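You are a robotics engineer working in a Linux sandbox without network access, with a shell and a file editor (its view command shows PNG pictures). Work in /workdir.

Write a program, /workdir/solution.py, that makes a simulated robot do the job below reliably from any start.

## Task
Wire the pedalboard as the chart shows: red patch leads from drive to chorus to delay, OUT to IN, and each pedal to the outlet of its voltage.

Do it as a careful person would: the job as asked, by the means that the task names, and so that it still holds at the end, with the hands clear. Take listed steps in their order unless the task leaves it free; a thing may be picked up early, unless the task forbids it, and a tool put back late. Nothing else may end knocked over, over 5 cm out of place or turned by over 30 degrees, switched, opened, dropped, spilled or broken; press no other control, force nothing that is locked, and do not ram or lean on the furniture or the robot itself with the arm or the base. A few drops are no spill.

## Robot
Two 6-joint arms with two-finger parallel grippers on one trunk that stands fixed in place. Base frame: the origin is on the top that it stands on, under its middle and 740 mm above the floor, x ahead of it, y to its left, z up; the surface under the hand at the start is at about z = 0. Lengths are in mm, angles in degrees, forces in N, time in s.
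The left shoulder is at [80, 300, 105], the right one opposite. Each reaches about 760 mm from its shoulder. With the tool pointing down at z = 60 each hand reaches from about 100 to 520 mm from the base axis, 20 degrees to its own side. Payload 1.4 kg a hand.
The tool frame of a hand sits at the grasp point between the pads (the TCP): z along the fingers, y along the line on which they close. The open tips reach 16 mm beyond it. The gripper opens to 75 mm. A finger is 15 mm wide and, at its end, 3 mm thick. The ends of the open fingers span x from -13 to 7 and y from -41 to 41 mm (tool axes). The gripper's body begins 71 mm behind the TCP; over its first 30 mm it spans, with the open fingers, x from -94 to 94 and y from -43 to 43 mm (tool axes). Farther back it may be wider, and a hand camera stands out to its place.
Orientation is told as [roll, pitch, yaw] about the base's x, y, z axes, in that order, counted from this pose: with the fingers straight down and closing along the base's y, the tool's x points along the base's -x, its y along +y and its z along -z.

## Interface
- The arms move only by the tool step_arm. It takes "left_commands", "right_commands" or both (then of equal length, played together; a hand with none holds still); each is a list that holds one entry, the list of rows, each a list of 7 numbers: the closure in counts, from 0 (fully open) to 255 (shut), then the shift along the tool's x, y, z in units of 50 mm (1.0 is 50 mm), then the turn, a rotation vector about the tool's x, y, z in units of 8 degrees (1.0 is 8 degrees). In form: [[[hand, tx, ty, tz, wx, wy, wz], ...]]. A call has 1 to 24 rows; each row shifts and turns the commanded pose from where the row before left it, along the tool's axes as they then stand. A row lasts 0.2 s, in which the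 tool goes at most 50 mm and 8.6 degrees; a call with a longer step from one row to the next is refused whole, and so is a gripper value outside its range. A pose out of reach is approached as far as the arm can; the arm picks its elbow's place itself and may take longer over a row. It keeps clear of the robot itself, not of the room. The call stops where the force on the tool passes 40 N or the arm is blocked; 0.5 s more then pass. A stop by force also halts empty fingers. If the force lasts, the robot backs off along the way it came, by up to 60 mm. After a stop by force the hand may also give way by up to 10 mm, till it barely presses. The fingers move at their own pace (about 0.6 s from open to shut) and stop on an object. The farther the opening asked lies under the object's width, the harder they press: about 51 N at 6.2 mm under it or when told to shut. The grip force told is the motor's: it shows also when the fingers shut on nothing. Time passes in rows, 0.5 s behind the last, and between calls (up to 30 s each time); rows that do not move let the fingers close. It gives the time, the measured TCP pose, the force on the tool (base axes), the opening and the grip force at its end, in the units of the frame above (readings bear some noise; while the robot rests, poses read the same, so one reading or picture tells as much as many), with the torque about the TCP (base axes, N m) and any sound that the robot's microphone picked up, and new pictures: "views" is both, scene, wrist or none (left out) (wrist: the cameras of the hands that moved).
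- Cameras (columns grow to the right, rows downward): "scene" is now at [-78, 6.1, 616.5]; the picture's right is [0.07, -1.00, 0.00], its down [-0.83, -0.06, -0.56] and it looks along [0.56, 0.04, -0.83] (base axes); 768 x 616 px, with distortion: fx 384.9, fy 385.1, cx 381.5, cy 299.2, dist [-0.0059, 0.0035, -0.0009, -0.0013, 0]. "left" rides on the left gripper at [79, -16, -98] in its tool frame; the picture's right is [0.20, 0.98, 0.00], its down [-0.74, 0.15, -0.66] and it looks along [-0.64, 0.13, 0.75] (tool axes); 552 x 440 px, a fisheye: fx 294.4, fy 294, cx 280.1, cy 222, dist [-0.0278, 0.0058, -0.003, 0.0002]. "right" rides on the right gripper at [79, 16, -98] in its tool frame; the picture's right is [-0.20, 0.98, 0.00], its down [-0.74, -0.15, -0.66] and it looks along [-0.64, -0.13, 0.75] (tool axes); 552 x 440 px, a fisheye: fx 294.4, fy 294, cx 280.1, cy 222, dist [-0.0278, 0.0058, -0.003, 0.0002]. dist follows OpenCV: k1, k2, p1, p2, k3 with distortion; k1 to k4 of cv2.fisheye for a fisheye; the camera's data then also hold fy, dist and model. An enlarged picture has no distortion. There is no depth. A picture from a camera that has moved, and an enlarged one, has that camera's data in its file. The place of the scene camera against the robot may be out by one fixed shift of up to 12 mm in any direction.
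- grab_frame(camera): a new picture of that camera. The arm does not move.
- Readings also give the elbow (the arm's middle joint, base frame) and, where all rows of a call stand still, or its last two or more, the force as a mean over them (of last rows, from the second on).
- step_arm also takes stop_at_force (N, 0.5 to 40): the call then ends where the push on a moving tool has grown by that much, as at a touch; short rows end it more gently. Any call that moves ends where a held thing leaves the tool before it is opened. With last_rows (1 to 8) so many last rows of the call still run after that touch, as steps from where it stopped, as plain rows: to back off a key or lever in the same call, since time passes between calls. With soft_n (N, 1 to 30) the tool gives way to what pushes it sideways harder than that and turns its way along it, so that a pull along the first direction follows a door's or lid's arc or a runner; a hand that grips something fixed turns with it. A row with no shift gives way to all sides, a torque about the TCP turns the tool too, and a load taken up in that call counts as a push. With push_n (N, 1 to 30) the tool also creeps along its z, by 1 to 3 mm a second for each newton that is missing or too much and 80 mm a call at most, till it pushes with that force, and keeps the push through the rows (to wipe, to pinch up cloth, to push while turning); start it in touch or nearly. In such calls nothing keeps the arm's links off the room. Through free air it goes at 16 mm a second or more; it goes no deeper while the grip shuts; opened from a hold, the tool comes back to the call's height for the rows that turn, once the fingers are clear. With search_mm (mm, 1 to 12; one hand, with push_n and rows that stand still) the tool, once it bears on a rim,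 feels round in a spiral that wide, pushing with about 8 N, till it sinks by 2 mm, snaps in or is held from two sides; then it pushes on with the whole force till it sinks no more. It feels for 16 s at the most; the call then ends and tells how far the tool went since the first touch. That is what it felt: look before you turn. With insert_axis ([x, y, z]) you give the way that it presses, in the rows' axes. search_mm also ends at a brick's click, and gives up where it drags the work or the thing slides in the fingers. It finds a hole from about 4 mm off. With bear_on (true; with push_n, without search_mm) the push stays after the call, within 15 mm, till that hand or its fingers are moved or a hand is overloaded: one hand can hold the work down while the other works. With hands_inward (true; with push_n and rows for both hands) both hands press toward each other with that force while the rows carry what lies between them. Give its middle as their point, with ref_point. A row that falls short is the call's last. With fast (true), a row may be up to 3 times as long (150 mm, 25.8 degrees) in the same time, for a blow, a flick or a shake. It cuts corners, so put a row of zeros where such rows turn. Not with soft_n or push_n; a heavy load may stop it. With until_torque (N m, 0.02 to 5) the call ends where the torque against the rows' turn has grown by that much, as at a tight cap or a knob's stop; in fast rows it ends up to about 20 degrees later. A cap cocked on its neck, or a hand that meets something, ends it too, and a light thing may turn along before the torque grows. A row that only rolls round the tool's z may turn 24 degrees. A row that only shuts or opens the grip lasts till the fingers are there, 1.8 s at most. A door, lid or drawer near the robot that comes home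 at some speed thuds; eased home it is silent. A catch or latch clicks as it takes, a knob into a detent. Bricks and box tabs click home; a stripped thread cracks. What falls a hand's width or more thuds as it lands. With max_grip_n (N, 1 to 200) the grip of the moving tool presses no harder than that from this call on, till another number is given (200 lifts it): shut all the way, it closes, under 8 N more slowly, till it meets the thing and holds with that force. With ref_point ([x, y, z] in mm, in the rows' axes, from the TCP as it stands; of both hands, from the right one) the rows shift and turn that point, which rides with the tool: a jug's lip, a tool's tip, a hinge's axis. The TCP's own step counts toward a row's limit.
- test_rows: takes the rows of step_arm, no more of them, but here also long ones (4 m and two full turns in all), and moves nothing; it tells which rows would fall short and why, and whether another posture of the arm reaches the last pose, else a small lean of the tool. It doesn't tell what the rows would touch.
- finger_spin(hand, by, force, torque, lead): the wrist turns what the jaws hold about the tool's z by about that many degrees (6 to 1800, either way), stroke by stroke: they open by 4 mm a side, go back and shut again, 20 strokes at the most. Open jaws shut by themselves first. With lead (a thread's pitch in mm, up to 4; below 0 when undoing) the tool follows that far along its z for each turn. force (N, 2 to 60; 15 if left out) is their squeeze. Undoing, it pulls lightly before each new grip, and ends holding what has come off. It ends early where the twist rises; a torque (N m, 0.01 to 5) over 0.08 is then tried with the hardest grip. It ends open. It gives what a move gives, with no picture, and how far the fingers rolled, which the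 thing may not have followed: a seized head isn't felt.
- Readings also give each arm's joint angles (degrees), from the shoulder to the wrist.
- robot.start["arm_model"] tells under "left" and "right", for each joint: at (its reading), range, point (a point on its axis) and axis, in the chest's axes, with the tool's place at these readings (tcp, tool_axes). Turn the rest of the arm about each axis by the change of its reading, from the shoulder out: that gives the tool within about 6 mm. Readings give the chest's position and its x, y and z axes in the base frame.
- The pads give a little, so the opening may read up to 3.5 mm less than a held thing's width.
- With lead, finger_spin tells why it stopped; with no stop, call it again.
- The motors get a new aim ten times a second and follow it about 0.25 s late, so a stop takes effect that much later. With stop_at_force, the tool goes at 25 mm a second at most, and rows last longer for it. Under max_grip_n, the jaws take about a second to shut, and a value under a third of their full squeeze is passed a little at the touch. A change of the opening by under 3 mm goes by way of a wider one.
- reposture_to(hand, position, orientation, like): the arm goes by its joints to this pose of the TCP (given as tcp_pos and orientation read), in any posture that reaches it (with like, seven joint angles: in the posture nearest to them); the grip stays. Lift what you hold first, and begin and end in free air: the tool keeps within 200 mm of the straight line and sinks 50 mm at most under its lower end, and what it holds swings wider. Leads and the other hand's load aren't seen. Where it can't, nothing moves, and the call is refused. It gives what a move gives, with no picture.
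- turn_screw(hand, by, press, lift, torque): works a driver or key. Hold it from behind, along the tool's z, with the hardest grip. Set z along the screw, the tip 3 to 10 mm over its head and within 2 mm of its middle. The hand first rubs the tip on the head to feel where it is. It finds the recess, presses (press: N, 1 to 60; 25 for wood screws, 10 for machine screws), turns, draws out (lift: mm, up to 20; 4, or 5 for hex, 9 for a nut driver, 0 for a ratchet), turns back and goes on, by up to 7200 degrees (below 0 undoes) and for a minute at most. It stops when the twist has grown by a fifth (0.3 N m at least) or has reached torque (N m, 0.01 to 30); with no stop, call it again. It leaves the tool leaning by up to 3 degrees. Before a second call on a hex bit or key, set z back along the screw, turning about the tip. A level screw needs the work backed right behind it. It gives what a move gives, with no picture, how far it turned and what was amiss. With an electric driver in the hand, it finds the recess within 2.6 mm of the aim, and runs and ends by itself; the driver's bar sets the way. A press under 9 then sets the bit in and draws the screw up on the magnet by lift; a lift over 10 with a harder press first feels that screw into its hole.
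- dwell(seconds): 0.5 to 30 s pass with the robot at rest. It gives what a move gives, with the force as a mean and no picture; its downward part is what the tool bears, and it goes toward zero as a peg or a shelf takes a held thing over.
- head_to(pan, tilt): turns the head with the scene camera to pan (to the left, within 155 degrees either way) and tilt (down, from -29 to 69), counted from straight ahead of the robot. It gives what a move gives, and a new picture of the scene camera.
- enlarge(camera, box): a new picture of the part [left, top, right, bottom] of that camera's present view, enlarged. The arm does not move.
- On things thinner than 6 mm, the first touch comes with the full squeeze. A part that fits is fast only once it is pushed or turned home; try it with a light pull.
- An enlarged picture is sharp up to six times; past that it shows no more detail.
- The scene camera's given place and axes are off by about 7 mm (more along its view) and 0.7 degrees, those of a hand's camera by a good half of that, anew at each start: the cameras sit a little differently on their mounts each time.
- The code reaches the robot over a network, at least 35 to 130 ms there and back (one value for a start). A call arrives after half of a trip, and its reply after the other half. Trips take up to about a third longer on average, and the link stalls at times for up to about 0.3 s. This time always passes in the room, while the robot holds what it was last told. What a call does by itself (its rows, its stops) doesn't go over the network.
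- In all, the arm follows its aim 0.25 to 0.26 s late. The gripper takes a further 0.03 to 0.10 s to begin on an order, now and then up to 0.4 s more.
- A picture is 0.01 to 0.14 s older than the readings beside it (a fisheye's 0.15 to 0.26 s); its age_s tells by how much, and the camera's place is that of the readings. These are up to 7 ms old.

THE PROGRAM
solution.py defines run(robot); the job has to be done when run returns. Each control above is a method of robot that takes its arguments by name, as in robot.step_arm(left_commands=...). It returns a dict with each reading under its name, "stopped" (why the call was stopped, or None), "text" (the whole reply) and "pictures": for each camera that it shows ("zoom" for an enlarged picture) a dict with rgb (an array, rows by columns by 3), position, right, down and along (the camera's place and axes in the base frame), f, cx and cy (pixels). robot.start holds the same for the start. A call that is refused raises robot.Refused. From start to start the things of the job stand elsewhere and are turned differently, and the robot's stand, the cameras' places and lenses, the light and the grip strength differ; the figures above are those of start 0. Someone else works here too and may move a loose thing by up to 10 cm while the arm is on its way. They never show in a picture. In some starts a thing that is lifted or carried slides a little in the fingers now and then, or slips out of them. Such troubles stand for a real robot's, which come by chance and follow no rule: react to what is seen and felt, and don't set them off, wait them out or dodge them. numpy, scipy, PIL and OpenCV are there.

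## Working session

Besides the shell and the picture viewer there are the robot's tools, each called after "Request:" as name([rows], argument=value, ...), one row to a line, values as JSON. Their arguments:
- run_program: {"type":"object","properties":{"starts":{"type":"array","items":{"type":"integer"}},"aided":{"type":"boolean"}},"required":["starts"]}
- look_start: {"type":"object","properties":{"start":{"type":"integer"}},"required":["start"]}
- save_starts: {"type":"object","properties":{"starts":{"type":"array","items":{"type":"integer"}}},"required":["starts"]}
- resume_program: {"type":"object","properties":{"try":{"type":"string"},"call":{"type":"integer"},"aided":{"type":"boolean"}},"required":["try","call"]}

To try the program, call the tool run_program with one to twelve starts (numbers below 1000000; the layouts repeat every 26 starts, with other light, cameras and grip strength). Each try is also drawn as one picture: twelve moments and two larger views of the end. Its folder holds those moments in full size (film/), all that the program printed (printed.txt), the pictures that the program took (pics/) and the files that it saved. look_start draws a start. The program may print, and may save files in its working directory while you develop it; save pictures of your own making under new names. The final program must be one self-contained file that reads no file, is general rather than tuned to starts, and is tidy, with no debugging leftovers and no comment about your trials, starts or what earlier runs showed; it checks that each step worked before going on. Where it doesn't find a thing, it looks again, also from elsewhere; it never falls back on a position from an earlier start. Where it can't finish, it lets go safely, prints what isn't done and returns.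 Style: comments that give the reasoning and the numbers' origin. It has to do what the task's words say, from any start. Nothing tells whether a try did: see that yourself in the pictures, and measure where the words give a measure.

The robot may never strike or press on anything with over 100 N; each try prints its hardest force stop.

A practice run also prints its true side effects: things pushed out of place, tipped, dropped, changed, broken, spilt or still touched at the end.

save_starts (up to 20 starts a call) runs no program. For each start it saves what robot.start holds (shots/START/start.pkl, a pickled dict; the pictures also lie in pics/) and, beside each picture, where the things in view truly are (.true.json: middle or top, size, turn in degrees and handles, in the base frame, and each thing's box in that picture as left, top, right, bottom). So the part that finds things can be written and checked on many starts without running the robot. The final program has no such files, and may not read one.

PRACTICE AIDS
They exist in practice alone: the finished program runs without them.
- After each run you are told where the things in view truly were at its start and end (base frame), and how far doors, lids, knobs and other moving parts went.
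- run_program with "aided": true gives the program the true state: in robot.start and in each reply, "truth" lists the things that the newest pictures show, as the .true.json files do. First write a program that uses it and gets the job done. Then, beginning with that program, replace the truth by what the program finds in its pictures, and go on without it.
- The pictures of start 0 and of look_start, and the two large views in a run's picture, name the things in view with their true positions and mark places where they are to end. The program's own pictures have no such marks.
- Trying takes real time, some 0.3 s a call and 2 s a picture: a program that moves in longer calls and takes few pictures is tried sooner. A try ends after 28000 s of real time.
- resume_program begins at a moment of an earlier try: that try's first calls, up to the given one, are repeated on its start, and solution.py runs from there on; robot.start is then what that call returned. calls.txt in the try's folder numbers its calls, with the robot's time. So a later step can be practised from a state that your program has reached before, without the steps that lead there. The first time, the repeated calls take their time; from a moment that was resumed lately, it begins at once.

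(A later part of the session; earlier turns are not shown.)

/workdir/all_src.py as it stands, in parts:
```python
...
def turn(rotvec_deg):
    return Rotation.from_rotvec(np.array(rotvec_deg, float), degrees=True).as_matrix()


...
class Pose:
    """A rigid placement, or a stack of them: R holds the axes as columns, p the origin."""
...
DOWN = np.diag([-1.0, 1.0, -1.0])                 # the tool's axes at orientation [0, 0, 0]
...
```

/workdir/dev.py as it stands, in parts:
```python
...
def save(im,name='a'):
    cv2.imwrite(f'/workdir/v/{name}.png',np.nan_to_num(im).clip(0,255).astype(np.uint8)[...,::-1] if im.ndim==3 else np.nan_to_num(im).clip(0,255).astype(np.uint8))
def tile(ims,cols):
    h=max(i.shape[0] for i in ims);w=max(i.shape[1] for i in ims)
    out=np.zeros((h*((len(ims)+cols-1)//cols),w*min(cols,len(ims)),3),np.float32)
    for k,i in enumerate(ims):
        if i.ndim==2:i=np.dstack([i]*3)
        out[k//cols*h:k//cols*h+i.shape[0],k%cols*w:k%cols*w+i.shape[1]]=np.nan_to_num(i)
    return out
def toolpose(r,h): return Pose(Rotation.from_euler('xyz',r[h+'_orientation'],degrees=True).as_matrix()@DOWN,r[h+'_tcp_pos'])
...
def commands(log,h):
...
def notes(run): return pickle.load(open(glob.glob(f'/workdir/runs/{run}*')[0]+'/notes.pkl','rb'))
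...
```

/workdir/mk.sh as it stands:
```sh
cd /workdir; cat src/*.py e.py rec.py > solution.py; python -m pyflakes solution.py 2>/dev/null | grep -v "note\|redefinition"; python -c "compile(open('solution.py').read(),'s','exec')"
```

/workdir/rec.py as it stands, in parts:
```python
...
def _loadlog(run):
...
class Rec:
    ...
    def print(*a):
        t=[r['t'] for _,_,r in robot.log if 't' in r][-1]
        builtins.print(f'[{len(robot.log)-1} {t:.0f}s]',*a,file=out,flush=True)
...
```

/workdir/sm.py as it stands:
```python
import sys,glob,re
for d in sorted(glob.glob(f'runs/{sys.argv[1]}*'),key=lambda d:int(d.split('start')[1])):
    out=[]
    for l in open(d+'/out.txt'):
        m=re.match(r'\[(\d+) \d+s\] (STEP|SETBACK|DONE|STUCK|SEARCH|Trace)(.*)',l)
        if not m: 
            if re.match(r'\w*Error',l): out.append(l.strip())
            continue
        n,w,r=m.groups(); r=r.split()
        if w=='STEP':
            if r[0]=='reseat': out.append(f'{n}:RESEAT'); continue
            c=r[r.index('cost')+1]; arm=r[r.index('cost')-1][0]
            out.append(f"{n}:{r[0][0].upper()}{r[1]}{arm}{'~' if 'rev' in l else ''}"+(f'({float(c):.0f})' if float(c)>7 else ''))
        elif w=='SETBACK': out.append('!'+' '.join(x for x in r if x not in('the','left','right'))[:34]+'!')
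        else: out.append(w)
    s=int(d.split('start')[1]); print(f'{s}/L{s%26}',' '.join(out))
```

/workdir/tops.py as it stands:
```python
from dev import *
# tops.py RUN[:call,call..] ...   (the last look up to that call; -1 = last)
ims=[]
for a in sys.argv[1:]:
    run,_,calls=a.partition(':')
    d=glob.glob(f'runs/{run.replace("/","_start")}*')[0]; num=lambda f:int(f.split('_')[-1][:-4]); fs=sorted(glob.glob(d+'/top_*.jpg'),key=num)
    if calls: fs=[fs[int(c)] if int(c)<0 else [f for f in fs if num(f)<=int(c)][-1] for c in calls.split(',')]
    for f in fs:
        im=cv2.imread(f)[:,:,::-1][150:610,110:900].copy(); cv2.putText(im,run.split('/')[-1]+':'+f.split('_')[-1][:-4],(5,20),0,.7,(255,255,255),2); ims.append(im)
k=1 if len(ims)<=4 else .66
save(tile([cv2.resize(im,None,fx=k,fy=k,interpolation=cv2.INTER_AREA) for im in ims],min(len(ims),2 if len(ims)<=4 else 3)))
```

```bash
cd /workdir; sed -i "s/if r\[0\]=='reseat'/if r[0]=='loop': out.append(f'{n}:LOOP'); continue\n            if r[0]=='reseat'/" sm.py; python sm.py 030; grep -v "   down\|sight\|before\|touched\|entered" runs/030_start164/out.txt | sed -n '/^\[5[4-9][0-9] /,$p' | cut -c1-220 | head -70
```

```text
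144/L14 45:H8r 96:H6r 145:P3l 176:T2l !arm was stopped (stopped in row 5 ! 192:T2l(11) SEARCH 218:P2l 257:P1l(12) 290:P0l 320:C7r 340:P7l 372:P9r 428:H4r 477:P5r DONE
146/L16 45:H6r 95:P8r 124:C9l~ 145:P9r 178:P0l 210:P1r 244:P2l(19) 277:P3l 309:H4r 358:T5r(10) !arm was held back! !came out ('supply', 1)! 375:T5r(14) !arm was held back! 394:P5l 428:P7r 458:P8r(9) 492:RESEAT DONE
147/L17 45:H8r 96:H7r 147:P3l(10) 182:P2r 214:P1l(12) 246:P0l 278:T6l 294:P6l 325:P9r 366:H4r !hand holds 0.0 mm instead of 10.8! 386:H5r 435:P4r 469:LOOP DONE
148/L18 45:H4r 102:T8r 122:T8r(9) 143:T9r(12) 162:P3l(7) 194:P2l 230:P1l !arm was stopped on its way down! 245:C1r~ 267:P1l 298:T0l(11) 313:T0l(13) 328:T0l(9) 345:P0l 378:H8r 427:P9l(10) !power plug doesn't enter its socke! 491:P9l 519:R4r 563:R4r SEARCH 622:T5r 639:P5l 672:H6r 720:P7r DONE
150/L20 47:H6r 102:T9r(8) 121:T8r(10) !hand doesn't feel one power cable! 139:T8r(12) 158:T8r(12) !arm was stopped (stopped in row 4 ! 178:H9r 227:P1l 260:P0r 291:P3l(19) 327:P2l 358:P8l 402:P7r 456:H4r 504:P5r DONE
152/L22 45:H6r 93:P8r(8) 124:C9l~ 145:P9r 176:P1l(9) 210:P0l 245:P3l(15) 279:P2l 312:H4r 362:T5r 379:P5l 409:C7r 430:P7l DONE
160/L4 45:H6r 93:T8r(15) !came out ('supply', 0)! 108:T8r(17) !hand doesn't feel one power cable! 122:T8r(20) 137:C8l~(28) 157:P8r(9) 196:P3l 235:P2r 270:P1l(19) 306:P0l 342:H5r 391:C4r 410:T4r 425:C4r(7) 444:T4r(8) 459:C4r(8) 478:T4r(10) 493:C4r(11) 513:P4l 546:H7r 595:P6r SEARCH STUCK
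163/L7 45:H6r 99:H8r 149:P2l 181:C3l~ 203:P3l 234:T1l(10) 251:P1l(8) 283:P0l 318:P9l 348:C7r 369:T7l 387:P7l 417:T4r(11) 434:H4r 482:P5r DONE
164/L8 44:H6r 96:H9r 149:C1r~ !arm was stopped on its way down! 167:P3l 198:P2l 232:C1r~(13) 253:P1l !arm was stopped (stopped in row 16! 280:T1l !arm was stopped (stopped in row 2 ! 301:P0l !arm was stopped (out of reach)! 327:T1l(12) 344:P1l(10) 380:P0l 416:T8l !arm was held back! 434:C8r~(10) 456:C8l 477:P8l 511:C7r 532:P7l 562:C5r~(12) 583:H5l(10) 630:R5r Trace TypeError: 'NoneType' object is not subscriptable
165/L9 42:H6r(9) 96:H5r 149:P2l 184:P3r 231:P1l(9) 263:P0l 294:C4l(16) 315:P4l 345:P7r 384:H8r 430:R8r 475:R8r SEARCH 528:T9r(8) !came out ('supply', 1)! 547:H8r(9) SEARCH 621:T9l(9) SEARCH 646:T9r(10) SEARCH 671:T9r(10) 688:P9r DONE
[541 709s]    gap 9.9
[543 712s]    tip [-27.8   4.   32.1   0.6  -0.4   0.4] [ 3.1 -1.6  1.2] 9.9
[545 714s]    fit 0.61 [-4.4 -0.2 -0.9] [-0.   0.2 -0.1]
[546 714s]    tip [-20.1   1.1  -2.4   0.3   0.4  -0. ] [ 0.7 -0.1  2.6] 9.9
[548 716s]    tip [-9.1  2.  -0.9  0.3 -0.1  0.1] [-5.4 -1.2 -2.6] 9.9
[553 723s]    pushed 10 [12.8  0.3  0.8] [-17.3  -0.5  -2.2] snap None
[561 729s] look base [-348. -215.] 1.0 [None, None, None, None, None, 0.98, None, None, None, None] mates 0-1:14 2-3:13 4-5:14 6-7:7 8-9:1
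[562 729s] STEP carry 5 [ -44.  -238.8] -72 right cost 12.0 None ([-70.0, -275.0], -80) ('pitch', -20, 'rev')
[564 739s]    fit 0.67 [-0.9  0.2 -5.9] [-0.  -1.5  0.7]
[568 744s]    round 11.6 0.3
[571 748s]    gap 9.3
[580 757s] look base [-348. -215.] 1.0 [None, None, None, None, None, 1.0, None, None, None, None] mates 0-1:14 2-3:13 4-5:14 6-7:7 8-9:1
[583 757s] STEP hoist 5 [ -69.  -275.1] -79 left cost 9.8 ('supply', 1) ([-85.0, -265.0], -20) ('pitch', 20, '')
[585 765s]    fit 0.55 [ 8.3 -4.4  2.8] [-0.  -0.9  0.4]
[589 770s]    round 11.8 0.1
[592 774s]    gap 9.6
[593 775s]    up 130 [-1.8  1.7 -6.4  0.8  0.3  0.5] 9.6
[594 776s]    up 169 [-2.   0.1 -9.4  1.3  0.8  0.1] 9.6
[595 777s]    up 208 [ 0.7 -4.5  1.1 -0.6 -0.5 -0.1] 9.6
[596 778s]    up 247 [ 0.7 -4.7  1.2 -0.6 -0.7 -0.1] 9.6
[597 780s]    up 286 [ 0.2 -1.  -4.8  0.2 -0.2 -0. ] 9.6
[598 781s]    up 325 [-0.2 -1.7  0.3 -0.4 -0.6 -0.2] 9.6
[599 782s]    up 365 [ 0.4  0.4  1.4 -0.3 -0.8  0. ] 9.6
[600 783s]    up 404 [-0.2 -0.5  0.  -0.2 -0.3 -0. ] 9.6
[601 784s]    up 443 [-0.6 -1.7  3.3 -0.8 -0.6 -0.1] 9.6
[602 786s]    up 482 [-2.2 -0.6  6.9 -1.2 -0.8 -0.1] 9.6
[603 787s]    up 521 [-1.6 -0.5 -3.4 -0.2 -0.1 -0. ] 9.6
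[604 788s]    up 560 [-3.2  2.1  1.3 -0.6 -0.4 -0.1] 9.6
[611 814s]    tip [-25.5   1.6  31.4   1.3  -0.5  -0.2] [-0.2 -0.6  2.6] 9.6
[613 816s]    fit 0.62 [-2.   0.2 -0.2] [-0.  -3.5 -1.9]
[614 816s]    tip [-13.3  -0.8   3.8  -0.3  -3.1  -1.4] [-0.7 -1.8  2. ] 9.6
[616 818s]    tip [-7.6 -2.   5.  -0.2 -0.7 -0.3] [-3.9  3.7 -1.5] 9.6
[622 826s]    pushed 10 [13.4  0.3  0.8] [-16.7   5.6  -2.9] snap None
[630 832s] look base [-348. -215.] 1.0 [None, None, None, None, None, None, None, None, None, None] mates 0-1:14 2-3:13 4-5:14 6-7:7 8-9:1
[630 832s] STEP redo 5 [  11.1 -174.8] 0 right cost 0.0 ('supply', 1) ([-85.0, -340.0], -60) ('pitch', 20, '')
[632 840s]    tip [ 7.9  1.5 27.7  0.4 -0.2  0.1] [0.3 0.1 1.4] 20.3
[633 840s]    fit 0.45 [-1.4 -1.2  1.3] [-0.   2.8  0.7]
[636 845s]    pulled [-59.1 -10.5 -16.2] [4.2 6.1 0.4] pop
[638 850s]    up 130 [-4.3 -0.1 -0.7 -0.1  0.2  0.9] 9.7
[639 851s]    up 169 [-4.  -0.9  0.3 -0.1  0.1  0.1] 9.7
[640 852s]    up 208 [-2.5  1.  -8.2 -1.1  1.   0.1] 9.7
[641 853s]    up 247 [-0.3  1.6 -2.4 -0.1  0.5 -0. ] 9.7
[642 854s]    up 286 [-0.2  3.8 -2.2 -0.   0.4  0.2] 9.7
[643 856s]    up 325 [-0.4  3.9 -2.3  0.   0.5  0.4] 9.7
[644 857s]    up 365 [-1.   3.  -5.   0.2  0.2  0.5] 9.7
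[645 858s]    up 404 [ 1.6  4.9 -9.7 -0.9  0.7  0.4] 9.7
[646 859s]    up 443 [ 2.2  6.9 -9.2 -0.9  0.7  0.5] 9.7
[647 860s]    up 482 [-0.8  5.5 -2.   0.2  0.   0.7] 9.7
[648 862s]    up 521 [-1.2  3.8 -0.3  0.2 -0.1  0.6] 9.7
[649 863s]    up 560 [-6.  -4.8  8.7  1.6 -1.   0.7] 9.7
[653 880s]    first the right arm was stopped (stopped in row 6 (right hand): the arm was blocked (forearm on something outside); the commanded pose is now the measured one)
[654 885s] Traceback (most recent call last):
  File "solution.py", line 2129, in perform
    pay_out(arm, end, move.path)
    ~~~~~~~^^^^^^^^^^^^^^^^^^^^^
  File "solution.py", line 1498, in pay_out
    go(arm, *[aloft(arm, point, z) for point, z in zip(path[1:-1], heights[1:-1])], speed=22, rest=0)
    ~~^^^^^^^^^^^^^^^^^^^^^^^^^^^^^^^^^^^^^^^^^^^^^^^^^^^^^^^^^^^^^^^^^^^^^^^^^^^^^^^^^^^^^^^^^^^^^^^
  File "solution.py", line 1294, in go
    raise Setback(f"the {arm.side} arm was stopped ({stopped})")
<run_path>.Setback: the right arm was stopped (stopped in row 6 (right hand): the arm was blocked (forearm on something outside); the commanded pose is now the measured one)

During handling of the above exception, another exception occurred:

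Traceback (most recent call last):
  File "solution.py", line 2318, in run
    try: _run(robot)
         ~~~~^^^^^^^
  File "solution.py", line 2240, in run
    if not advance(bench):
```

```bash
cd /workdir && grep -h "SETBACK\|first" runs/030_*/out.txt | cut -c1-230; tail -22 runs/030_start164/out.txt | grep -v "\^\^" | tail -9; cat > t53.py <<'EOF'
from dev import *
log=loadlog('030_start164')
for i in range(648,655):
    r=log[i][2]; print(i,log[i][0],r['right_tcp_pos'],r['right_orientation'],r['right_joint angles'],r['right_elbow'],r['right_force'],r['left_tcp_pos'],r['stopped'])
print(log[653][2]['text'][:1500])
for w,i,k in notes('030_start164'):
    if w=='move' and i>=583: print(i,k['spot'],k['path'].round())
EOF
python t53.py; python tops.py 030/164:92,146,413,580,630
```

```text
[183 262s] SETBACK the left arm was stopped (stopped in row 5 (left hand): the held thing left the tool; the commanded pose is now the measured one)
[366 473s] SETBACK the right arm was held back
[374 481s] SETBACK came out ('supply', 1)
[383 496s] SETBACK the right arm was held back
[374 492s] SETBACK the right hand holds 0.0 mm instead of 10.8
[235 307s] SETBACK the left arm was stopped on its way down
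[477 616s]    first the power plug doesn't enter its socket
[481 623s] SETBACK the power plug doesn't enter its socket
[127 169s] SETBACK the right hand doesn't feel one power cable
[165 212s] SETBACK the right arm was stopped (stopped in row 4 (right hand): the held thing left the tool; the commanded pose is now the measured one)
[107 141s] SETBACK came out ('supply', 0)
[114 153s] SETBACK the right hand doesn't feel one power cable
[155 230s] SETBACK the right arm was stopped on its way down
[264 365s]    first the left arm was stopped (out of reach)
[265 369s] SETBACK the left arm was stopped (stopped in row 16 (left hand): the force on the tool passed its limit at 134 N (the readings are from after the stop); the commanded pose is now the measured one)
[287 392s] SETBACK the left arm was stopped (stopped in row 2 (left hand): the held thing left the tool; the commanded pose is now the measured one)
[312 421s]    first the left arm was stopped (out of reach)
[316 434s] SETBACK the left arm was stopped (out of reach)
[424 563s] SETBACK the left arm was held back
[653 880s]    first the right arm was stopped (stopped in row 6 (right hand): the arm was blocked (forearm on something outside); the commanded pose is now the measured one)
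[542 748s] SETBACK came out ('supply', 1)
    perform(bench, move)
  File "solution.py", line 2138, in perform
    spot = next((carry.spot for carry in Ground(bench, end, move.socket).carries(0, arm, move.held)), plug)
  File "solution.py", line 1713, in __init__
    self.others = self.without((end, 130))
  File "solution.py", line 1725, in without
    paint(things, end.cable[:int(length / LINK)], 2 * end.kind.cable_radius + 5, 0)
TypeError: 'NoneType' object is not subscriptable

648 step_arm [235.7, 16.0, 541.8] [178.4, -84.4, -117.5] [61.0, -12.3, 0.0, 63.9, 32.8, 90.2, 0.1] [44.2, -329.3, 362.9] [0.8, 0.8, -1.4] [307.4, 326.6, 265.1] None
649 step_arm [239.8, 22.8, 569.7] [180.0, -77.9, -119.2] [60.9, -11.1, 0.0, 63.2, 25.8, 90.2, 0.0] [45.0, -327.5, 363.5] [-1.1, -1.9, -6.0] [307.3, 326.5, 265.2] None
650 step_arm [235.3, 19.3, 680.8] [-177.2, -53.3, -121.3] [61.0, -4.9, 0.0, 54.4, 3.8, 89.1, -1.4] [57.8, -303.2, 366.8] [-1.3, -2.1, -7.7] [307.3, 326.5, 265.5] None
651 step_arm [244.7, -195.3, 682.5] [-177.8, -52.0, -152.5] [28.9, -28.1, 0.0, 65.3, 14.8, 88.9, -0.9] [-32.4, -351.8, 337.1] [1.4, -1.5, -1.0] [307.5, 326.5, 265.8] None
652 step_arm [249.1, -196.7, 577.8] [179.4, -75.4, -150.8] [28.7, -33.0, 0.0, 69.0, 39.4, 90.2, 0.1] [-51.1, -359.6, 325.2] [1.5, -2.2, 1.1] [307.5, 326.5, 266.0] None
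653 step_arm [246.2, -172.3, 560.7] [-179.6, -79.3, -146.4] [36.2, -32.1, 0.0, 69.7, 41.8, 92.2, -0.5] [-34.0, -368.9, 331.0] [2.9, -3.9, 3.3] [307.4, 326.6, 265.9] stopped in row 6 (right hand): the arm was blocked (forearm on something outside); the commanded pose is now the measured one
654 step_arm [277.8, -145.6, 129.6] [3.6, -23.3, 31.0] [33.3, -13.2, 0.0, 115.8, 54.0, 87.4, 2.2] [23.9, -323.2, 361.5] [-1.4, 0.2, 0.9] [307.4, 326.6, 265.9] None
t: 880.0
left_tcp_pos: [307.4, 326.6, 265.9]
left_orientation: [2.2, -34.9, 5.0]
left_force: [0.1, 0.2, 0.4]
left_torque: [0.02, 0.01, 0.02]
left_finger_gap: 18.7
left_finger_force: 0.1
left_joint angles: [-4.6, -19.2, 0.0, 90.9, 73.3, 92.4, 0.3]
left_elbow: [-6.5, 294.6, 353.1]
right_tcp_pos: [246.2, -172.3, 560.7]
right_orientation: [-179.6, -79.3, -146.4]
right_force: [2.9, -3.9, 3.3]
right_torque: [-0.1, 0.05, 0.03]
right_finger_gap: 9.7
right_finger_force: 49.9
right_joint angles: [36.2, -32.1, 0.0, 69.7, 41.8, 92.2, -0.5]
right_elbow: [-34.0, -368.9, 331.0]
right joints allow a turn about the tool's z of: [110.0, -110.0]
the right forearm leant on something, up to 45 N
chest position: [0.1, -0.0, 104.9]
chest axes: [[1.0, 0.0001, 0.0], [-0.0001, 1.0, 0.0], [0.0, 0.0, 1.0]]
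head pan, tilt: [-0.1, 56.0]
hardest press of base, trunk or arm so far: 44 N
stops so far: 2, the hardest at 134 N
stopped in row 6 (right hand): the arm was blocked (forearm on something outside); the commanded pose is now the measured one
583 (array([ -85., -265.]), np.float64(-20.0)) [[ -26. -287.]
 [ -54. -276.]
 [ -82. -266.]
 [-110. -256.]
 [-138. -246.]
 [-162. -247.]
 [-176. -273.]
 [-191. -299.]
 [-205. -325.]
 [-220. -351.]
 [-226. -363.]
 [-211. -337.]
 [-196. -311.]
 [-181. -285.]
 [-167. -259.]
 [-152. -233.]
 [-137. -207.]
 [-122. -181.]
 [ -95. -177.]
 [ -65. -177.]]
630 (array([ -85., -340.]), np.float64(-60.0)) [[ -53. -395.]
 [ -69. -368.]
 [ -84. -342.]
 [ -99. -316.]
 [-114. -289.]
 [-129. -263.]
 [-143. -236.]
 [-157. -209.]
 [-171. -182.]
 [-186. -155.]
 [-200. -128.]
 [-214. -101.]
 [-228.  -74.]
 [-211.  -88.]
 [-190. -109.]
 [-168. -131.]
 [-146. -152.]
 [-124. -173.]
 [ -95. -177.]
 [ -65. -177.]]
```

View /workdir/runs/030_start164/film.png

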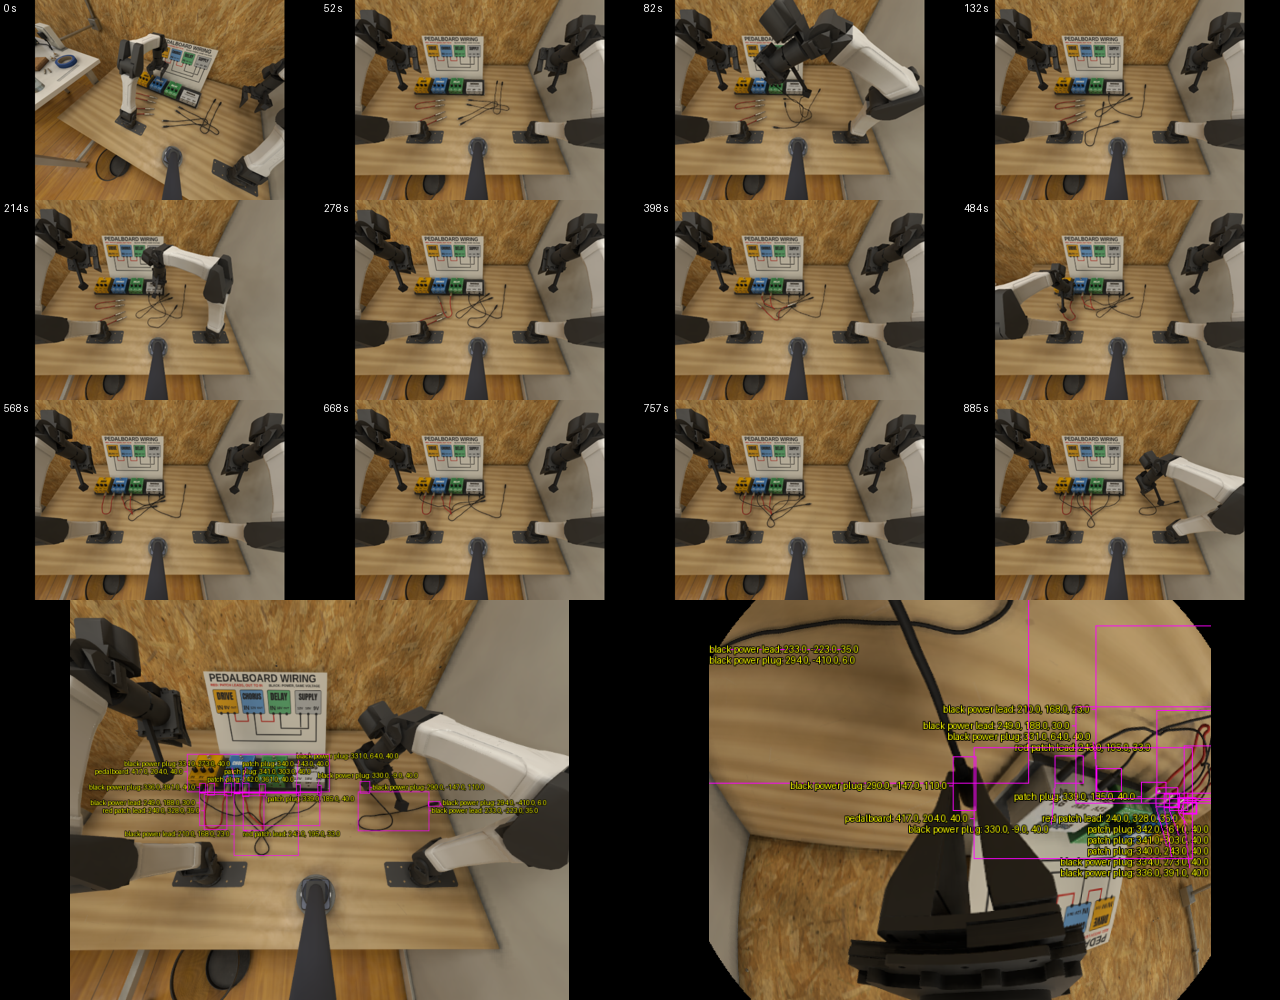

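```bash
cd /workdir && sed -n '/^\[25[0-9] /,/^\[32[0-9] /p' runs/030_start164/out.txt | grep -v "   down" | cut -c1-330; cat > t53.py <<'EOF'
from dev import *
log=loadlog('030_start164')
for i in list(range(259,267))+list(range(309,318)):
    r=log[i][2]
    if 'left_tcp_pos' in r: print(i,log[i][0],len(log[i][1].get('left_commands',[[]])[0]),r['left_tcp_pos'],r['left_orientation'],r['left_joint angles'],r['left_force'],r['stopped'])
print(log[262][2]['text'][-700:])
print(log[265][2]['text'][-700:])
EOF
python t53.py; python tops.py 030/164:146,229,251,277,298,324
```

```text
[250 345s] look base [-348.  -214.6] 0.9 [0.79, 0.94, None, None, 1.0, 1.0, None, 1.0, 1.0, None] mates 0-1:14 2-3:13 4-5:12 6-7:14 8-9:12
[253 345s] STEP plug 1 [ -68.1 -284.8] -58 left cost -18.6 ('chorus', 0) None ('pitch', 20, '')
[255 352s]    fit 0.62 [ 0.5 -6.   8.1] [-0.   6.7  2.3]
[259 357s]    round 14.5 0.0
[262 360s]    gap 12.6
[263 364s]    short: ["left hand out of reach, approached as far as the arm can: row 15 (row 15: the arm would meet the robot's body; short by 34.0 mm and 3.0 degrees)"]
[264 365s]    first the left arm was stopped (out of reach)
[265 369s] SETBACK the left arm was stopped (stopped in row 16 (left hand): the force on the tool passed its limit at 134 N (the readings are from after the stop); the commanded pose is now the measured one)
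[274 378s] look base [-348.1 -214.7] 0.9 [0.84, 1.0, None, None, 1.0, 1.0, None, 1.0, 0.84, None] mates 0-1:14 2-3:13 4-5:10 6-7:11 8-9:10
[279 378s]    test left hand would fall short: row 6 (row 6: the arm would meet the robot's body; short by 60.0 mm and 8.0 degrees; no clear posture reaches the last pose from here; it does with the tool turned by [-14.0, -6.0, -1.0] degrees about the base axes)
[280 378s] STEP tow 1 [ -73.7 -148.3] -75 left cost 4.4 None ([-79.0, -142.0], -87) ([-175.0, -62.0], [-160.0, -36.0])
[282 386s]    cable at (np.float64(0.7337897336110472), array([-8.7,  1.6,  0. ]))
[286 391s]    pinch 4.0 4.3
[287 392s] SETBACK the left arm was stopped (stopped in row 2 (left hand): the held thing left the tool; the commanded pose is now the measured one)
[295 399s] look base [-348.  -214.7] 0.9 [0.82, 1.0, None, None, 1.0, 1.0, None, 1.0, 0.84, None] mates 0-1:14 2-3:13 4-5:14 6-7:11 8-9:11
[300 399s]    test left hand would fall short: row 4, 5, 6 (row 4: the arm would meet the robot's body; short by 36.0 mm and 8.0 degrees; another posture of the arm reaches the last pose)
[301 399s] STEP plug 0 [-91.3  47.6] 52 left cost 5.7 ('chorus', 0) None ('pitch', 20, '')
[303 409s]    fit 0.67 [-0.7 -0.7 -0.8] [-0.   2.3  0.3]
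[307 414s]    round 14.8 0.1
[310 417s]    gap 12.6
[311 420s]    short: ["left hand out of reach, approached as far as the arm can: row 14 (row 14: the arm would meet the robot's body; short by 13.0 mm and 2.0 degrees)"]
[312 421s]    first the left arm was stopped (out of reach)
[316 434s] SETBACK the left arm was stopped (out of reach)
[323 438s] look base [-348.  -214.7] 0.9 [0.75, 0.81, None, None, 1.0, 1.0, None, 1.0, 0.84, None] mates 0-1:14 2-3:13 4-5:14 6-7:13 8-9:13
259 step_arm 2 [271.6, -72.9, 29.4] [1.6, -18.7, -59.3] [61.1, 29.4, 0.0, 89.1, 42.9, 92.2, 1.8] [0.2, -0.6, 1.8] None
260 step_arm 2 [270.3, -73.3, 21.5] [1.2, -18.6, -58.8] [61.2, 29.9, 0.0, 90.1, 41.4, 92.0, 2.2] [0.3, -0.5, 2.6] None
261 step_arm 2 [270.5, -74.6, 21.2] [1.1, -18.9, -58.5] [61.2, 29.9, 0.0, 90.2, 41.1, 91.9, 2.6] [1.1, -1.0, 4.0] None
262 step_arm 3 [272.8, -78.2, 41.5] [1.0, -18.9, -58.5] [61.1, 29.8, 0.0, 85.7, 45.7, 91.9, 2.5] [0.9, 0.3, -3.3] None
263 step_arm 24 [253.3, 318.8, 44.4] [0.5, -17.7, -12.2] [-5.9, -22.4, 0.0, 140.4, 45.0, 85.0, -17.3] [3.0, 0.1, 0.1] None
264 reposture_to 0 [253.3, 318.9, 44.4] [0.6, -17.6, -12.5] [-5.9, -22.3, 0.0, 140.4, 45.0, 85.1, -17.5] [-0.2, -0.3, 0.1] None
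265 step_arm 16 [269.7, 52.5, 54.6] [9.5, 4.2, -59.4] [55.3, 25.8, 0.0, 90.4, 67.4, 99.8, -4.2] [1.8, -1.3, 1.2] stopped in row 16 (left hand): the force on the tool passed its limit at 134 N (the readings are from after the stop); the commanded pose is now the measured one
266 step_arm 3 [265.0, 69.5, 36.3] [10.4, 7.1, -59.5] [54.9, 25.8, 0.0, 95.5, 64.9, 100.9, -4.7] [-1.2, -3.0, 8.7] None
309 step_arm 2 [250.6, 243.8, 17.1] [2.0, -20.1, 50.0] [21.4, -12.9, 0.0, 140.1, 48.1, 109.7, 70.9] [0.5, -1.2, 6.2] None
310 step_arm 3 [256.4, 241.8, 44.5] [0.3, -20.7, 50.9] [21.3, -15.5, 0.0, 135.4, 53.8, 109.8, 71.2] [-0.6, 0.0, -2.9] None
311 step_arm 24 [231.6, 379.1, 43.4] [-1.1, -15.0, 7.4] [-25.7, -20.5, 0.0, 139.2, 47.3, 84.2, -17.8] [3.4, -0.9, 0.4] None
312 reposture_to 0 [231.7, 378.8, 43.3] [-1.3, -15.1, 6.8] [-25.8, -20.5, 0.0, 139.2, 47.4, 84.0, -18.4] [0.9, 0.0, 0.2] None
313 step_arm 15 [257.8, 295.3, 68.1] [3.0, -19.5, 56.2] [6.1, -17.3, 0.0, 131.2, 59.5, 108.6, 61.7] [-0.2, 2.0, 1.7] None
314 step_arm 5 [256.2, 295.5, 19.4] [2.6, -19.8, 57.0] [6.2, -14.5, 0.0, 140.8, 46.9, 108.8, 62.5] [0.6, 2.3, 2.5] None
315 step_arm 2 [257.3, 295.2, 18.7] [2.3, -19.9, 57.2] [6.2, -14.5, 0.0, 140.9, 46.5, 108.8, 62.6] [-0.3, 0.2, 1.9] None
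316 step_arm 4 [267.8, 295.7, 125.7] [0.2, -20.9, 58.8] [5.8, -18.5, 0.0, 119.0, 70.4, 108.9, 63.2] [-0.7, -2.1, -2.5] None
317 step_arm 2 [261.8, 296.3, 125.6] [1.5, -20.3, 58.4] [5.8, -18.5, 0.0, 119.0, 71.8, 108.9, 63.1] [0.6, -1.5, -2.0] None
: [1.0, -18.9, -58.5]
left_force: [0.9, 0.3, -3.3]
left_torque: [-0.08, -0.08, 0.01]
left_finger_gap: 12.6
left_finger_force: 50.1
left_joint angles: [61.1, 29.8, 0.0, 85.7, 45.7, 91.9, 2.5]
left_elbow: [130.8, 167.1, 333.4]
right_tcp_pos: [298.2, -330.6, 275.9]
right_orientation: [2.9, -39.3, -8.5]
right_force: [1.8, 0.3, -0.3]
right_torque: [0.05, 0.05, 0.1]
right_finger_gap: 21.6
right_finger_force: 0.1
right_joint angles: [-9.6, -23.6, 0.0, 92.9, 71.4, 86.4, -0.9]
right_elbow: [-22.3, -284.8, 347.4]
left joints allow a turn about the tool's z of: [120.0, -120.0]
chest position: [0.1, -0.0, 104.9]
chest axes: [[1.0, 0.0, 0.0], [0.0, 1.0, 0.0], [0.0, 0.0, 1.0]]
head pan, tilt: [-0.1, 56.0]
 [137.4, 187.3, 340.0]
right_tcp_pos: [298.2, -330.4, 276.1]
right_orientation: [2.9, -39.4, -8.5]
right_force: [-0.7, 0.2, -0.7]
right_torque: [0.04, 0.0, -0.01]
right_finger_gap: 21.6
right_finger_force: 0.1
right_joint angles: [-9.6, -23.6, 0.0, 92.9, 71.4, 86.4, -0.9]
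right_elbow: [-26.0, -286.2, 348.3]
left joints allow a turn about the tool's z of: [110.0, -130.0]
chest position: [0.1, -0.0, 104.9]
chest axes: [[1.0, 0.0, 0.0], [0.0, 1.0, 0.0], [0.0, 0.0, 1.0]]
head pan, tilt: [-0.1, 56.0]
stops so far: 1, the hardest at 134 N
stopped in row 16 (left hand): the force on the tool passed its limit at 134 N (the readings are from after the stop); the commanded pose is now the measured one
```

View /workdir/v/a.png

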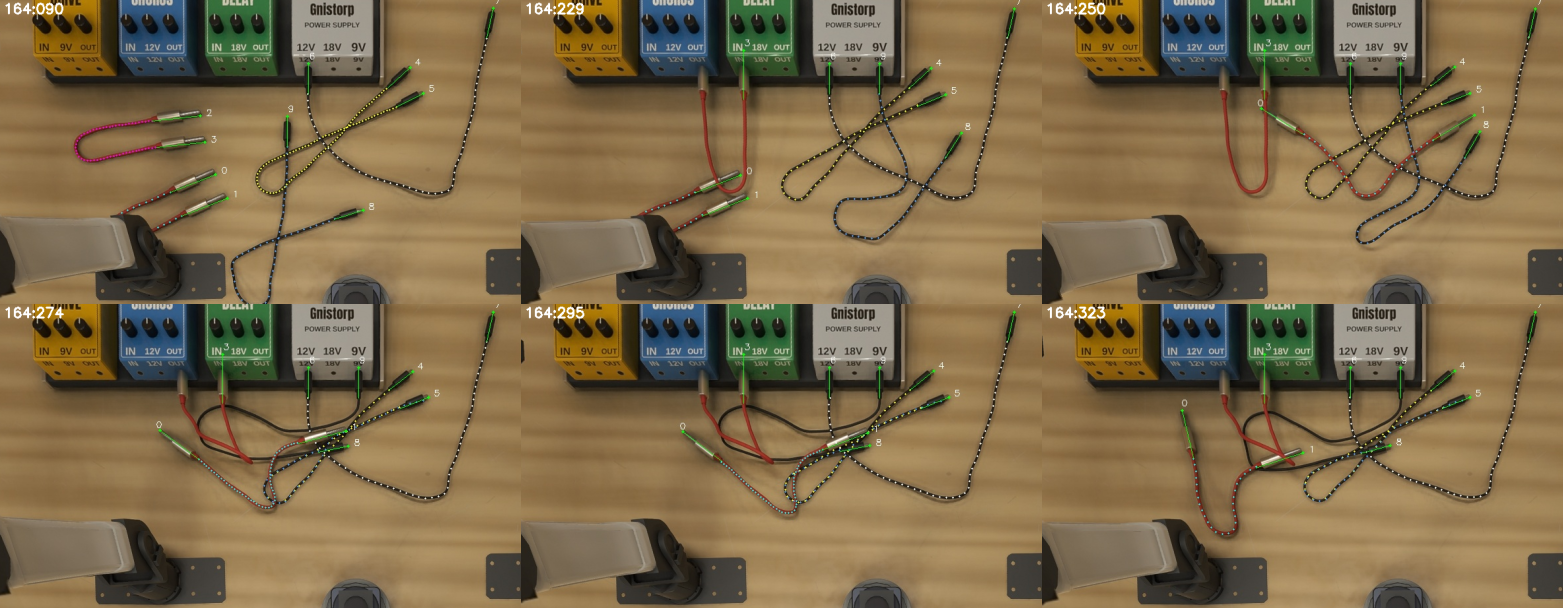

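```bash
cd /workdir && cat > e.py <<'EOF'
STEPS=1
def run(robot):
    log=_loadlog('030_start164')
    rows=log[265][1]['left_commands'][0]
    robot.grab_frame(camera='scene')
    for k in range(0,16,2):
        r=robot.step_arm(left_commands=[rows[k:k+2]],views='scene' if k in (4,8,10,12,14) else 'none')
        print(k,r['left_tcp_pos'],r['left_orientation'],r['left_force'],r['left_torque'],r['stopped'],r.get('heard'))
        if r['stopped']: break
    robot.enlarge(camera='scene',box=[150,200,450,440])
EOF
sh mk.sh; python - <<'EOF'
from dev import *
log=loadlog('030_start164'); c=commands(log,'left')
cmd=toolpose(log[264][2],'left')
for row in log[265][1]['left_commands'][0]:
    cmd=cmd@Pose(turn(np.array(row[4:])*8),np.array(row[1:4])*50); print(cmd.p.round(),Rotation.from_matrix(cmd.R@DOWN).as_euler('xyz',degrees=True).round())
cmd=c[262]
print()
for row in log[263][1]['left_commands'][0]:
    cmd=cmd@Pose(turn(np.array(row[4:])*8),np.array(row[1:4])*50); print(cmd.p.round(),Rotation.from_matrix(cmd.R@DOWN).as_euler('xyz',degrees=True).round())
EOF
```

```text
[262. 322.  48.] [  2. -18. -14.]
[254. 320.  72.] [  1. -19. -13.]
[243. 320.  91.] [  1. -19. -13.]
[258. 291.  86.] [  1. -18. -16.]
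[261. 261.  85.] [  2. -19. -20.]
[247. 234.  75.] [  1. -17. -24.]
[257. 201.  82.] [  2. -19. -28.]
[260. 171.  81.] [  2. -19. -32.]
[262. 141.  79.] [  2. -19. -36.]
[264. 111.  77.] [  2. -19. -39.]
[267.  82.  76.] [  2. -19. -45.]
[267.  50.  74.] [  1. -19. -48.]
[266.  24.  72.] [  1. -18. -52.]
[269.  -5.  70.] [  1. -18. -56.]
[271. -34.  68.] [  1. -19. -60.]
[273. -64.  67.] [  1. -19. -64.]

[272. -42.  51.] [  2. -19. -54.]
[268. -14.  50.] [  2. -19. -51.]
[264.  14.  50.] [  2. -19. -48.]
[259.  43.  49.] [  2. -19. -45.]
[255.  71.  49.] [  2. -19. -41.]
[248. 102.  48.] [  2. -18. -38.]
[242. 129.  47.] [  1. -17. -36.]
[238. 157.  46.] [  1. -17. -33.]
[233. 184.  46.] [  1. -17. -29.]
[263. 206.  49.] [  1. -19. -26.]
[260. 239.  45.] [  1. -17. -23.]
[265. 266.  44.] [  0. -18. -19.]
[264. 293.  44.] [  0. -18. -16.]
[254. 320.  43.] [  0. -18. -13.]
[235. 348.  43.] [  0. -18.  -9.]
[205. 374.  42.] [ -0. -19.  -6.]
[210. 409.  46.] [  1. -20.  -3.]
[222. 393.  54.] [  2. -20.  -2.]
[233. 375.  53.] [  1. -18.  -2.]
[253. 358.  56.] [  1. -18.  -2.]
[268. 341.  59.] [  2. -19.  -2.]
[269. 323.  61.] [  1. -18.  -2.]
[279. 307.  65.] [  2. -20.  -2.]
[279. 307.  65.] [  2. -20.  -2.]
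```

Request:
resume_program(try="runs/030_start164", call=264)

```text
start 164: the program ran to its end; ended at 373 s after 10 calls; force stops 0; side effects: pb patch b is still touched; picture: runs/031_start164/film.png
truly, at the start (base frame, mm): red patch lead middle [144.0, 331.0, 3.0]; patch plug middle [204.0, 246.0, 7.0], turned -22.0 degrees; patch plug middle [167.0, 230.0, 7.0], turned -30.0 degrees; red patch lead middle [267.0, 366.0, 3.0]; patch plug middle [301.0, 267.0, 7.0], turned -38.0 degrees; patch plug middle [262.0, 262.0, 7.0], turned -45.0 degrees; black power lead middle [228.0, -26.0, 4.0]; black power plug middle [139.0, 96.0, 5.0], turned -150.0 degrees; black power plug middle [172.0, 112.0, 5.0], turned -157.0 degrees; black power lead middle [262.0, -87.0, 7.0]; black power plug middle [269.0, 63.0, 5.0], turned 166.0 degrees; black power plug middle [306.0, 56.0, 5.0], turned 176.0 degrees; black power lead middle [321.0, -139.0, 4.0]; black power plug middle [473.0, -148.0, 5.0], turned -103.0 degrees; black power plug middle [462.0, -188.0, 5.0], turned -103.0 degrees; pedalboard middle [416.0, 204.0, 40.0], turned -91.0 degrees
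truly, at the end (base frame, mm): red patch lead middle [194.0, 179.0, 60.0]; patch plug middle [275.0, 230.0, 8.0], turned -113.0 degrees; patch plug middle [279.0, 91.0, 46.0], turned 113.0 degrees; red patch lead middle [289.0, 149.0, 42.0]; patch plug middle [340.0, 242.0, 40.0], turned -89.0 degrees; patch plug middle [339.0, 184.0, 40.0], turned 84.0 degrees; black power lead middle [258.0, -88.0, 9.0]; black power plug middle [434.0, -208.0, 6.0], turned 79.0 degrees; black power lead middle [276.0, 131.0, 19.0]; black power plug middle [330.0, -8.0, 40.0], turned -94.0 degrees; black power plug middle [254.0, 30.0, 8.0], turned 22.0 degrees; black power lead middle [258.0, 39.0, 4.0]; black power plug middle [357.0, -73.0, 6.0], turned -146.0 degrees; black power plug middle [324.0, -93.0, 6.0], turned 44.0 degrees; pedalboard middle [416.0, 204.0, 40.0], turned -91.0 degrees; wiring chart middle [593.0, 175.0, 133.0], turned -90.0 degrees
```

```bash
cd /workdir && cat runs/031_start164/out.txt | cut -c1-260; python - <<'EOF'
from dev import *
fs=sorted(glob.glob('runs/031_start164/pics/*.png')); print(fs)
ims=[cv2.imread(f)[:,:,::-1] for f in fs if 'scene' in f]
ims=[cv2.resize(i[190:450,130:470],None,fx=1.5,fy=1.5) for i in ims][-4:]
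z=cv2.imread([f for f in fs if 'zoom' in f][-1])[:,:,::-1]
save(tile(ims+[cv2.resize(z,(510,390))],3))
EOF
```

```text
[2 366s] 0 [254.0, 319.3, 67.2] [1.1, -19.0, -12.8] [-0.4, -1.7, -2.6] [0.02, -0.07, 0.05] None None
[3 367s] 2 [252.9, 294.5, 83.2] [1.4, -17.7, -17.0] [-3.8, 1.3, -2.1] [0.0, 0.0, -0.05] None None
[4 368s] 4 [244.1, 235.9, 79.3] [0.9, -17.1, -25.1] [-0.1, 0.8, 2.6] [-0.01, 0.07, -0.05] None None
[5 369s] 6 [251.4, 180.9, 77.1] [1.6, -16.9, -32.3] [-2.0, 3.1, -3.2] [0.0, 0.08, -0.04] None None
[6 370s] 8 [252.1, 137.2, 70.6] [3.6, -14.8, -39.5] [-3.3, 6.5, -3.1] [0.06, 0.08, -0.03] None None
[7 371s] 10 [256.4, 115.1, 60.1] [8.4, -7.8, -46.1] [-2.7, 15.4, -4.0] [-0.03, -0.03, 0.28] None None
[8 372s] 12 [263.8, 97.6, 60.7] [12.0, 0.7, -52.7] [-1.9, 23.0, -3.1] [0.08, -0.01, 0.33] None None
[9 373s] 14 [271.8, 88.3, 63.3] [14.2, 11.6, -58.8] [3.1, 38.3, -2.6] [0.17, 0.01, 0.51] None None
['runs/031_start164/pics/303_scene.png', 'runs/031_start164/pics/306_scene.png', 'runs/031_start164/pics/308_scene.png', 'runs/031_start164/pics/309_scene.png', 'runs/031_start164/pics/310_scene.png', 'runs/031_start164/pics/311_scene.png', 'runs/031_start164/pics/312_zoom.png']
```

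View /workdir/v/a.png

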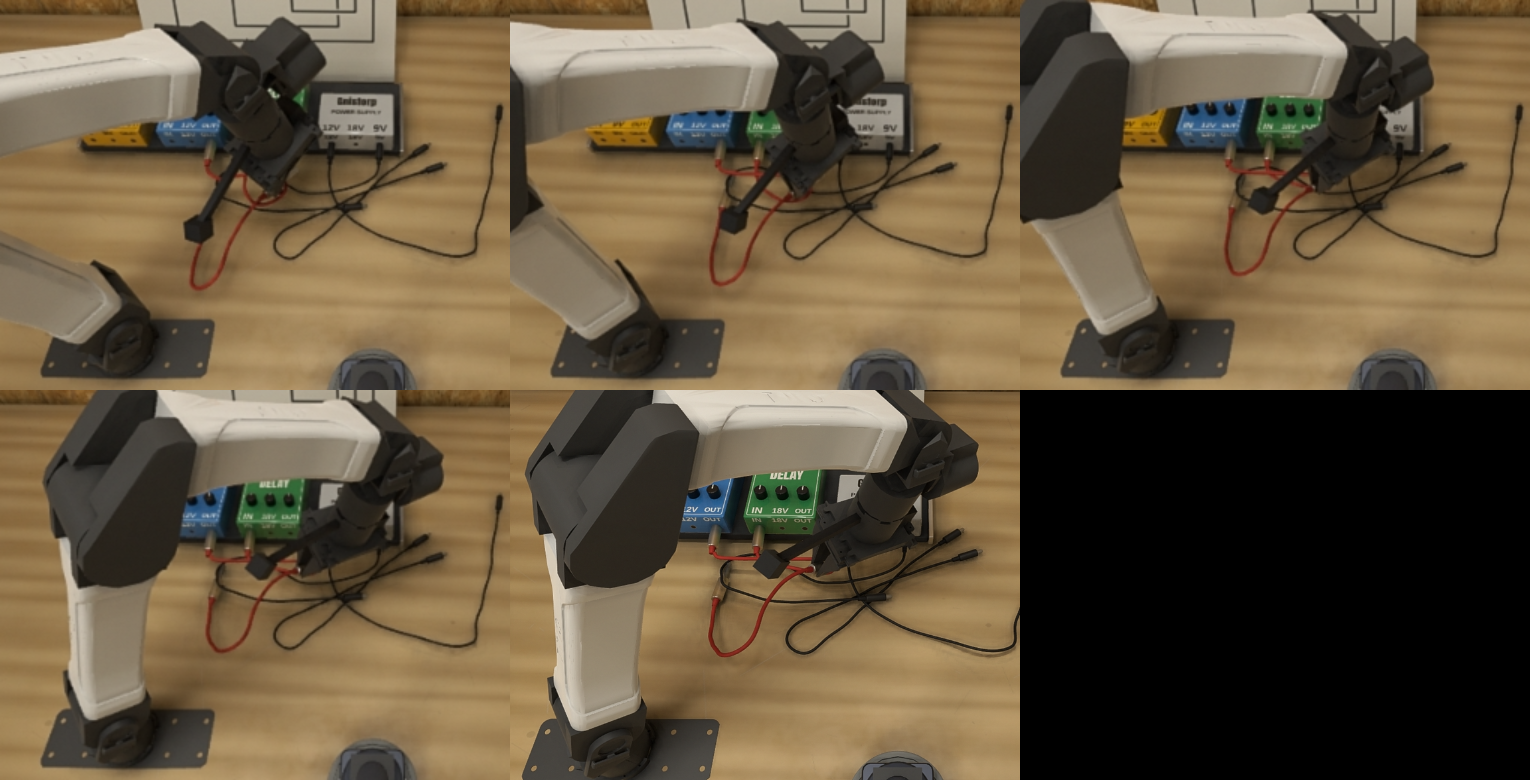

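```bash
cd /workdir && sed -n '/^\[14[6-9] /,/^\[16[7] /p' runs/030_start164/out.txt | cut -c1-300; sed -n '/^\[23[0-9] /,/^\[24[5] /p' runs/030_start148/out.txt | cut -c1-300; grep "STEP\|SETB" runs/030_start148/out.txt | cut -c1-150; python tops.py 030/148:42,99,160,228,243,296,343,376,425,517,561,620
```

```text
[148 217s] look base [-348.  -214.6] 0.9 [0.99, 0.96, 0.91, 0.9, 1.0, 1.0, None, 1.0, 1.0, None] mates 0-1:14 2-3:14 4-5:12 6-7:14 8-9:12
[149 217s] STEP carry 1 [-187.3   30.5] -69 right cost 3.9 None ([-85.0, -50.0], -80) ('pitch', -30, 'rev')
[151 226s]    fit 0.61 [-4.7 -0.2  1.3] [ 0.  -0.1  2.5]
[152 227s]    down 19.0 [-0.1 -0.7 -0.6  0.1 -0.2 -0.4] [-0.4  0.8 -3.5]
[153 228s]    down 16.0 [ 2.2 -1.2  4.1  0.2 -0.   0.1] [-2.3 -7.  -2.1]
[154 229s]    short: ['right hand out of reach, approached as far as the arm can: row 2 (row 2: the arm would meet the other arm; short by 6.0 mm and 0.0 degrees)']
[155 230s] SETBACK the right arm was stopped on its way down
[157 232s]    short: ['right hand out of reach, approached as far as the arm can: row 4 (row 4: the arm would meet the other arm; short by 16.0 mm and 0.0 degrees)']
[164 239s] look base [-348.  -214.6] 0.9 [0.98, 0.96, 0.92, 0.89, 1.0, 1.0, None, 1.0, 1.0, None] mates 0-1:14 2-3:14 4-5:14 6-7:14 8-9:14
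[167 239s] STEP plug 3 [-89.4  66.7] -83 left cost 4.2 ('delay', 0) None ('pitch', 20, '')
[230 296s] STEP plug 1 [-213.8   76.5] -73 left cost 0.3 ('chorus', 0) None ('pitch', 20, '')
[232 304s]    fit 0.53 [ 1.3  0.4 -1.1] [0.  0.  3.9]
[233 305s]    down 19.0 [ 1.6 -0.6  3.9 -0.6 -1.1 -0.9] [2.4 0.6 2.1]
[234 306s]    short: ["left hand out of reach, approached as far as the arm can: row 1 (row 1: the arm would meet the robot's body; short by 12.0 mm and 3.0 degrees)"]
[235 307s] SETBACK the left arm was stopped on its way down
[242 312s] look base [-402.7 -139.9] 1.2 [0.98, 0.97, None, None, None, 1.0, 1.0, 1.0, 1.0, 1.0] mates 0-1:14 2-3:11 4-5:14 6-7:14 8-9:14
[245 312s] STEP carry 1 [-213.5   76.1] -73 right cost 4.5 None ([-190.0, -20.0], -80) ('pitch', -20, 'rev')
[45 49s] STEP hoist 4 [-215.3  -10.7] 121 right cost 1.3 ('supply', 0) ([50.0, -430.0], 20) ('pitch', 20, '')
[102 135s] STEP tow 8 [-148.4  -47.5] 84 right cost 6.8 None ([-151.0, -127.0], 87) ([-151.0, -99.0], [-151.0, -179.0])
[122 162s] STEP tow 8 [-146.2 -127.1] 80 right cost 8.6 None ([-162.0, -205.0], 74) ([-152.0, -170.0], [-173.0, -247.0])
[143 189s] STEP tow 9 [-177.6 -196.1] 95 right cost 11.8 None ([-183.0, -274.0], 81) ([-172.0, -261.0], [-193.0, -338.0])
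[162 214s] STEP plug 3 [-96.1 109.1] -111 left cost 7.1 ('delay', 0) None ('pitch', 20, '')
[194 254s] STEP plug 2 [-101.3   99.8] 57 left cost 0.0 ('chorus', 2) None ('pitch', 20, '')
[230 296s] STEP plug 1 [-213.8   76.5] -73 left cost 0.3 ('chorus', 0) None ('pitch', 20, '')
[235 307s] SETBACK the left arm was stopped on its way down
[245 312s] STEP carry 1 [-213.5   76.1] -73 right cost 4.5 None ([-190.0, -20.0], -80) ('pitch', -20, 'rev')
[267 344s] STEP plug 1 [-190.1  -23.4] -77 left cost -4.7 ('chorus', 0) None ('pitch', 20, '')
[298 384s] STEP tow 0 [-48.   50.6] -59 left cost 11.2 None ([-55.0, 62.0], -72) ([-121.0, 141.0], [-106.0, 167.0])
[313 404s] STEP tow 0 [-35.5  60.9] -53 left cost 13.2 None ([-71.0, 101.0], -59) ([-103.0, 129.0], [-131.0, 177.0])
[328 423s] STEP tow 0 [-29.8 121.8] -12 left cost 8.6 None ([-103.0, 151.0], -24) ([-85.0, 136.0], [-154.0, 176.0])
[345 442s] STEP plug 0 [-73.7 181.7] 19 left cost 0.0 ('drive', 2) None ('pitch', 20, '')
[378 476s] STEP hoist 8 [-166.1 -269.2] 75 right cost 1.6 ('supply', 2) ([-115.0, -115.0], -40) ('pitch', 20, '')
[427 552s] STEP plug 9 [ -58.8 -158.7] 36 left cost 10.0 ('drive', 1) None ('pitch', 20, '')
[481 623s] SETBACK the power plug doesn't enter its socket
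[491 627s] STEP plug 9 [-87.  -88.4] -6 left cost 2.0 ('drive', 1) None ('pitch', 20, '')
[519 660s] STEP redo 4 [  14.1 -141.1] 0 right cost 0.0 ('supply', 0) ([-160.0, -295.0], -60) ('pitch', 20, '')
[563 732s] STEP redo 4 [  14.1 -141.1] 0 right cost 2.0 ('supply', 0) ([-160.0, -295.0], -60) ('pitch', 20, '')
[622 828s] STEP tow 5 [ -60.2 -224.1] -36 right cost 4.2 None ([-128.0, -181.0], -31) ([-95.0, -199.0], [-165.0, -159.0])
[639 848s] STEP plug 5 [ -99.8 -213. ] -35 left cost 0.0 ('chorus', 1) None ('pitch', 20, '')
[672 882s] STEP hoist 6 [ 164.7 -347.4] -30 right cost 4.2 ('supply', 1) ([5.0, -445.0], 40) ('pitch', 20, '')
[720 956s] STEP plug 7 [  36.2 -398.6] -2 right cost 0.5 ('delay', 1) None ('pitch', 20, '')
```

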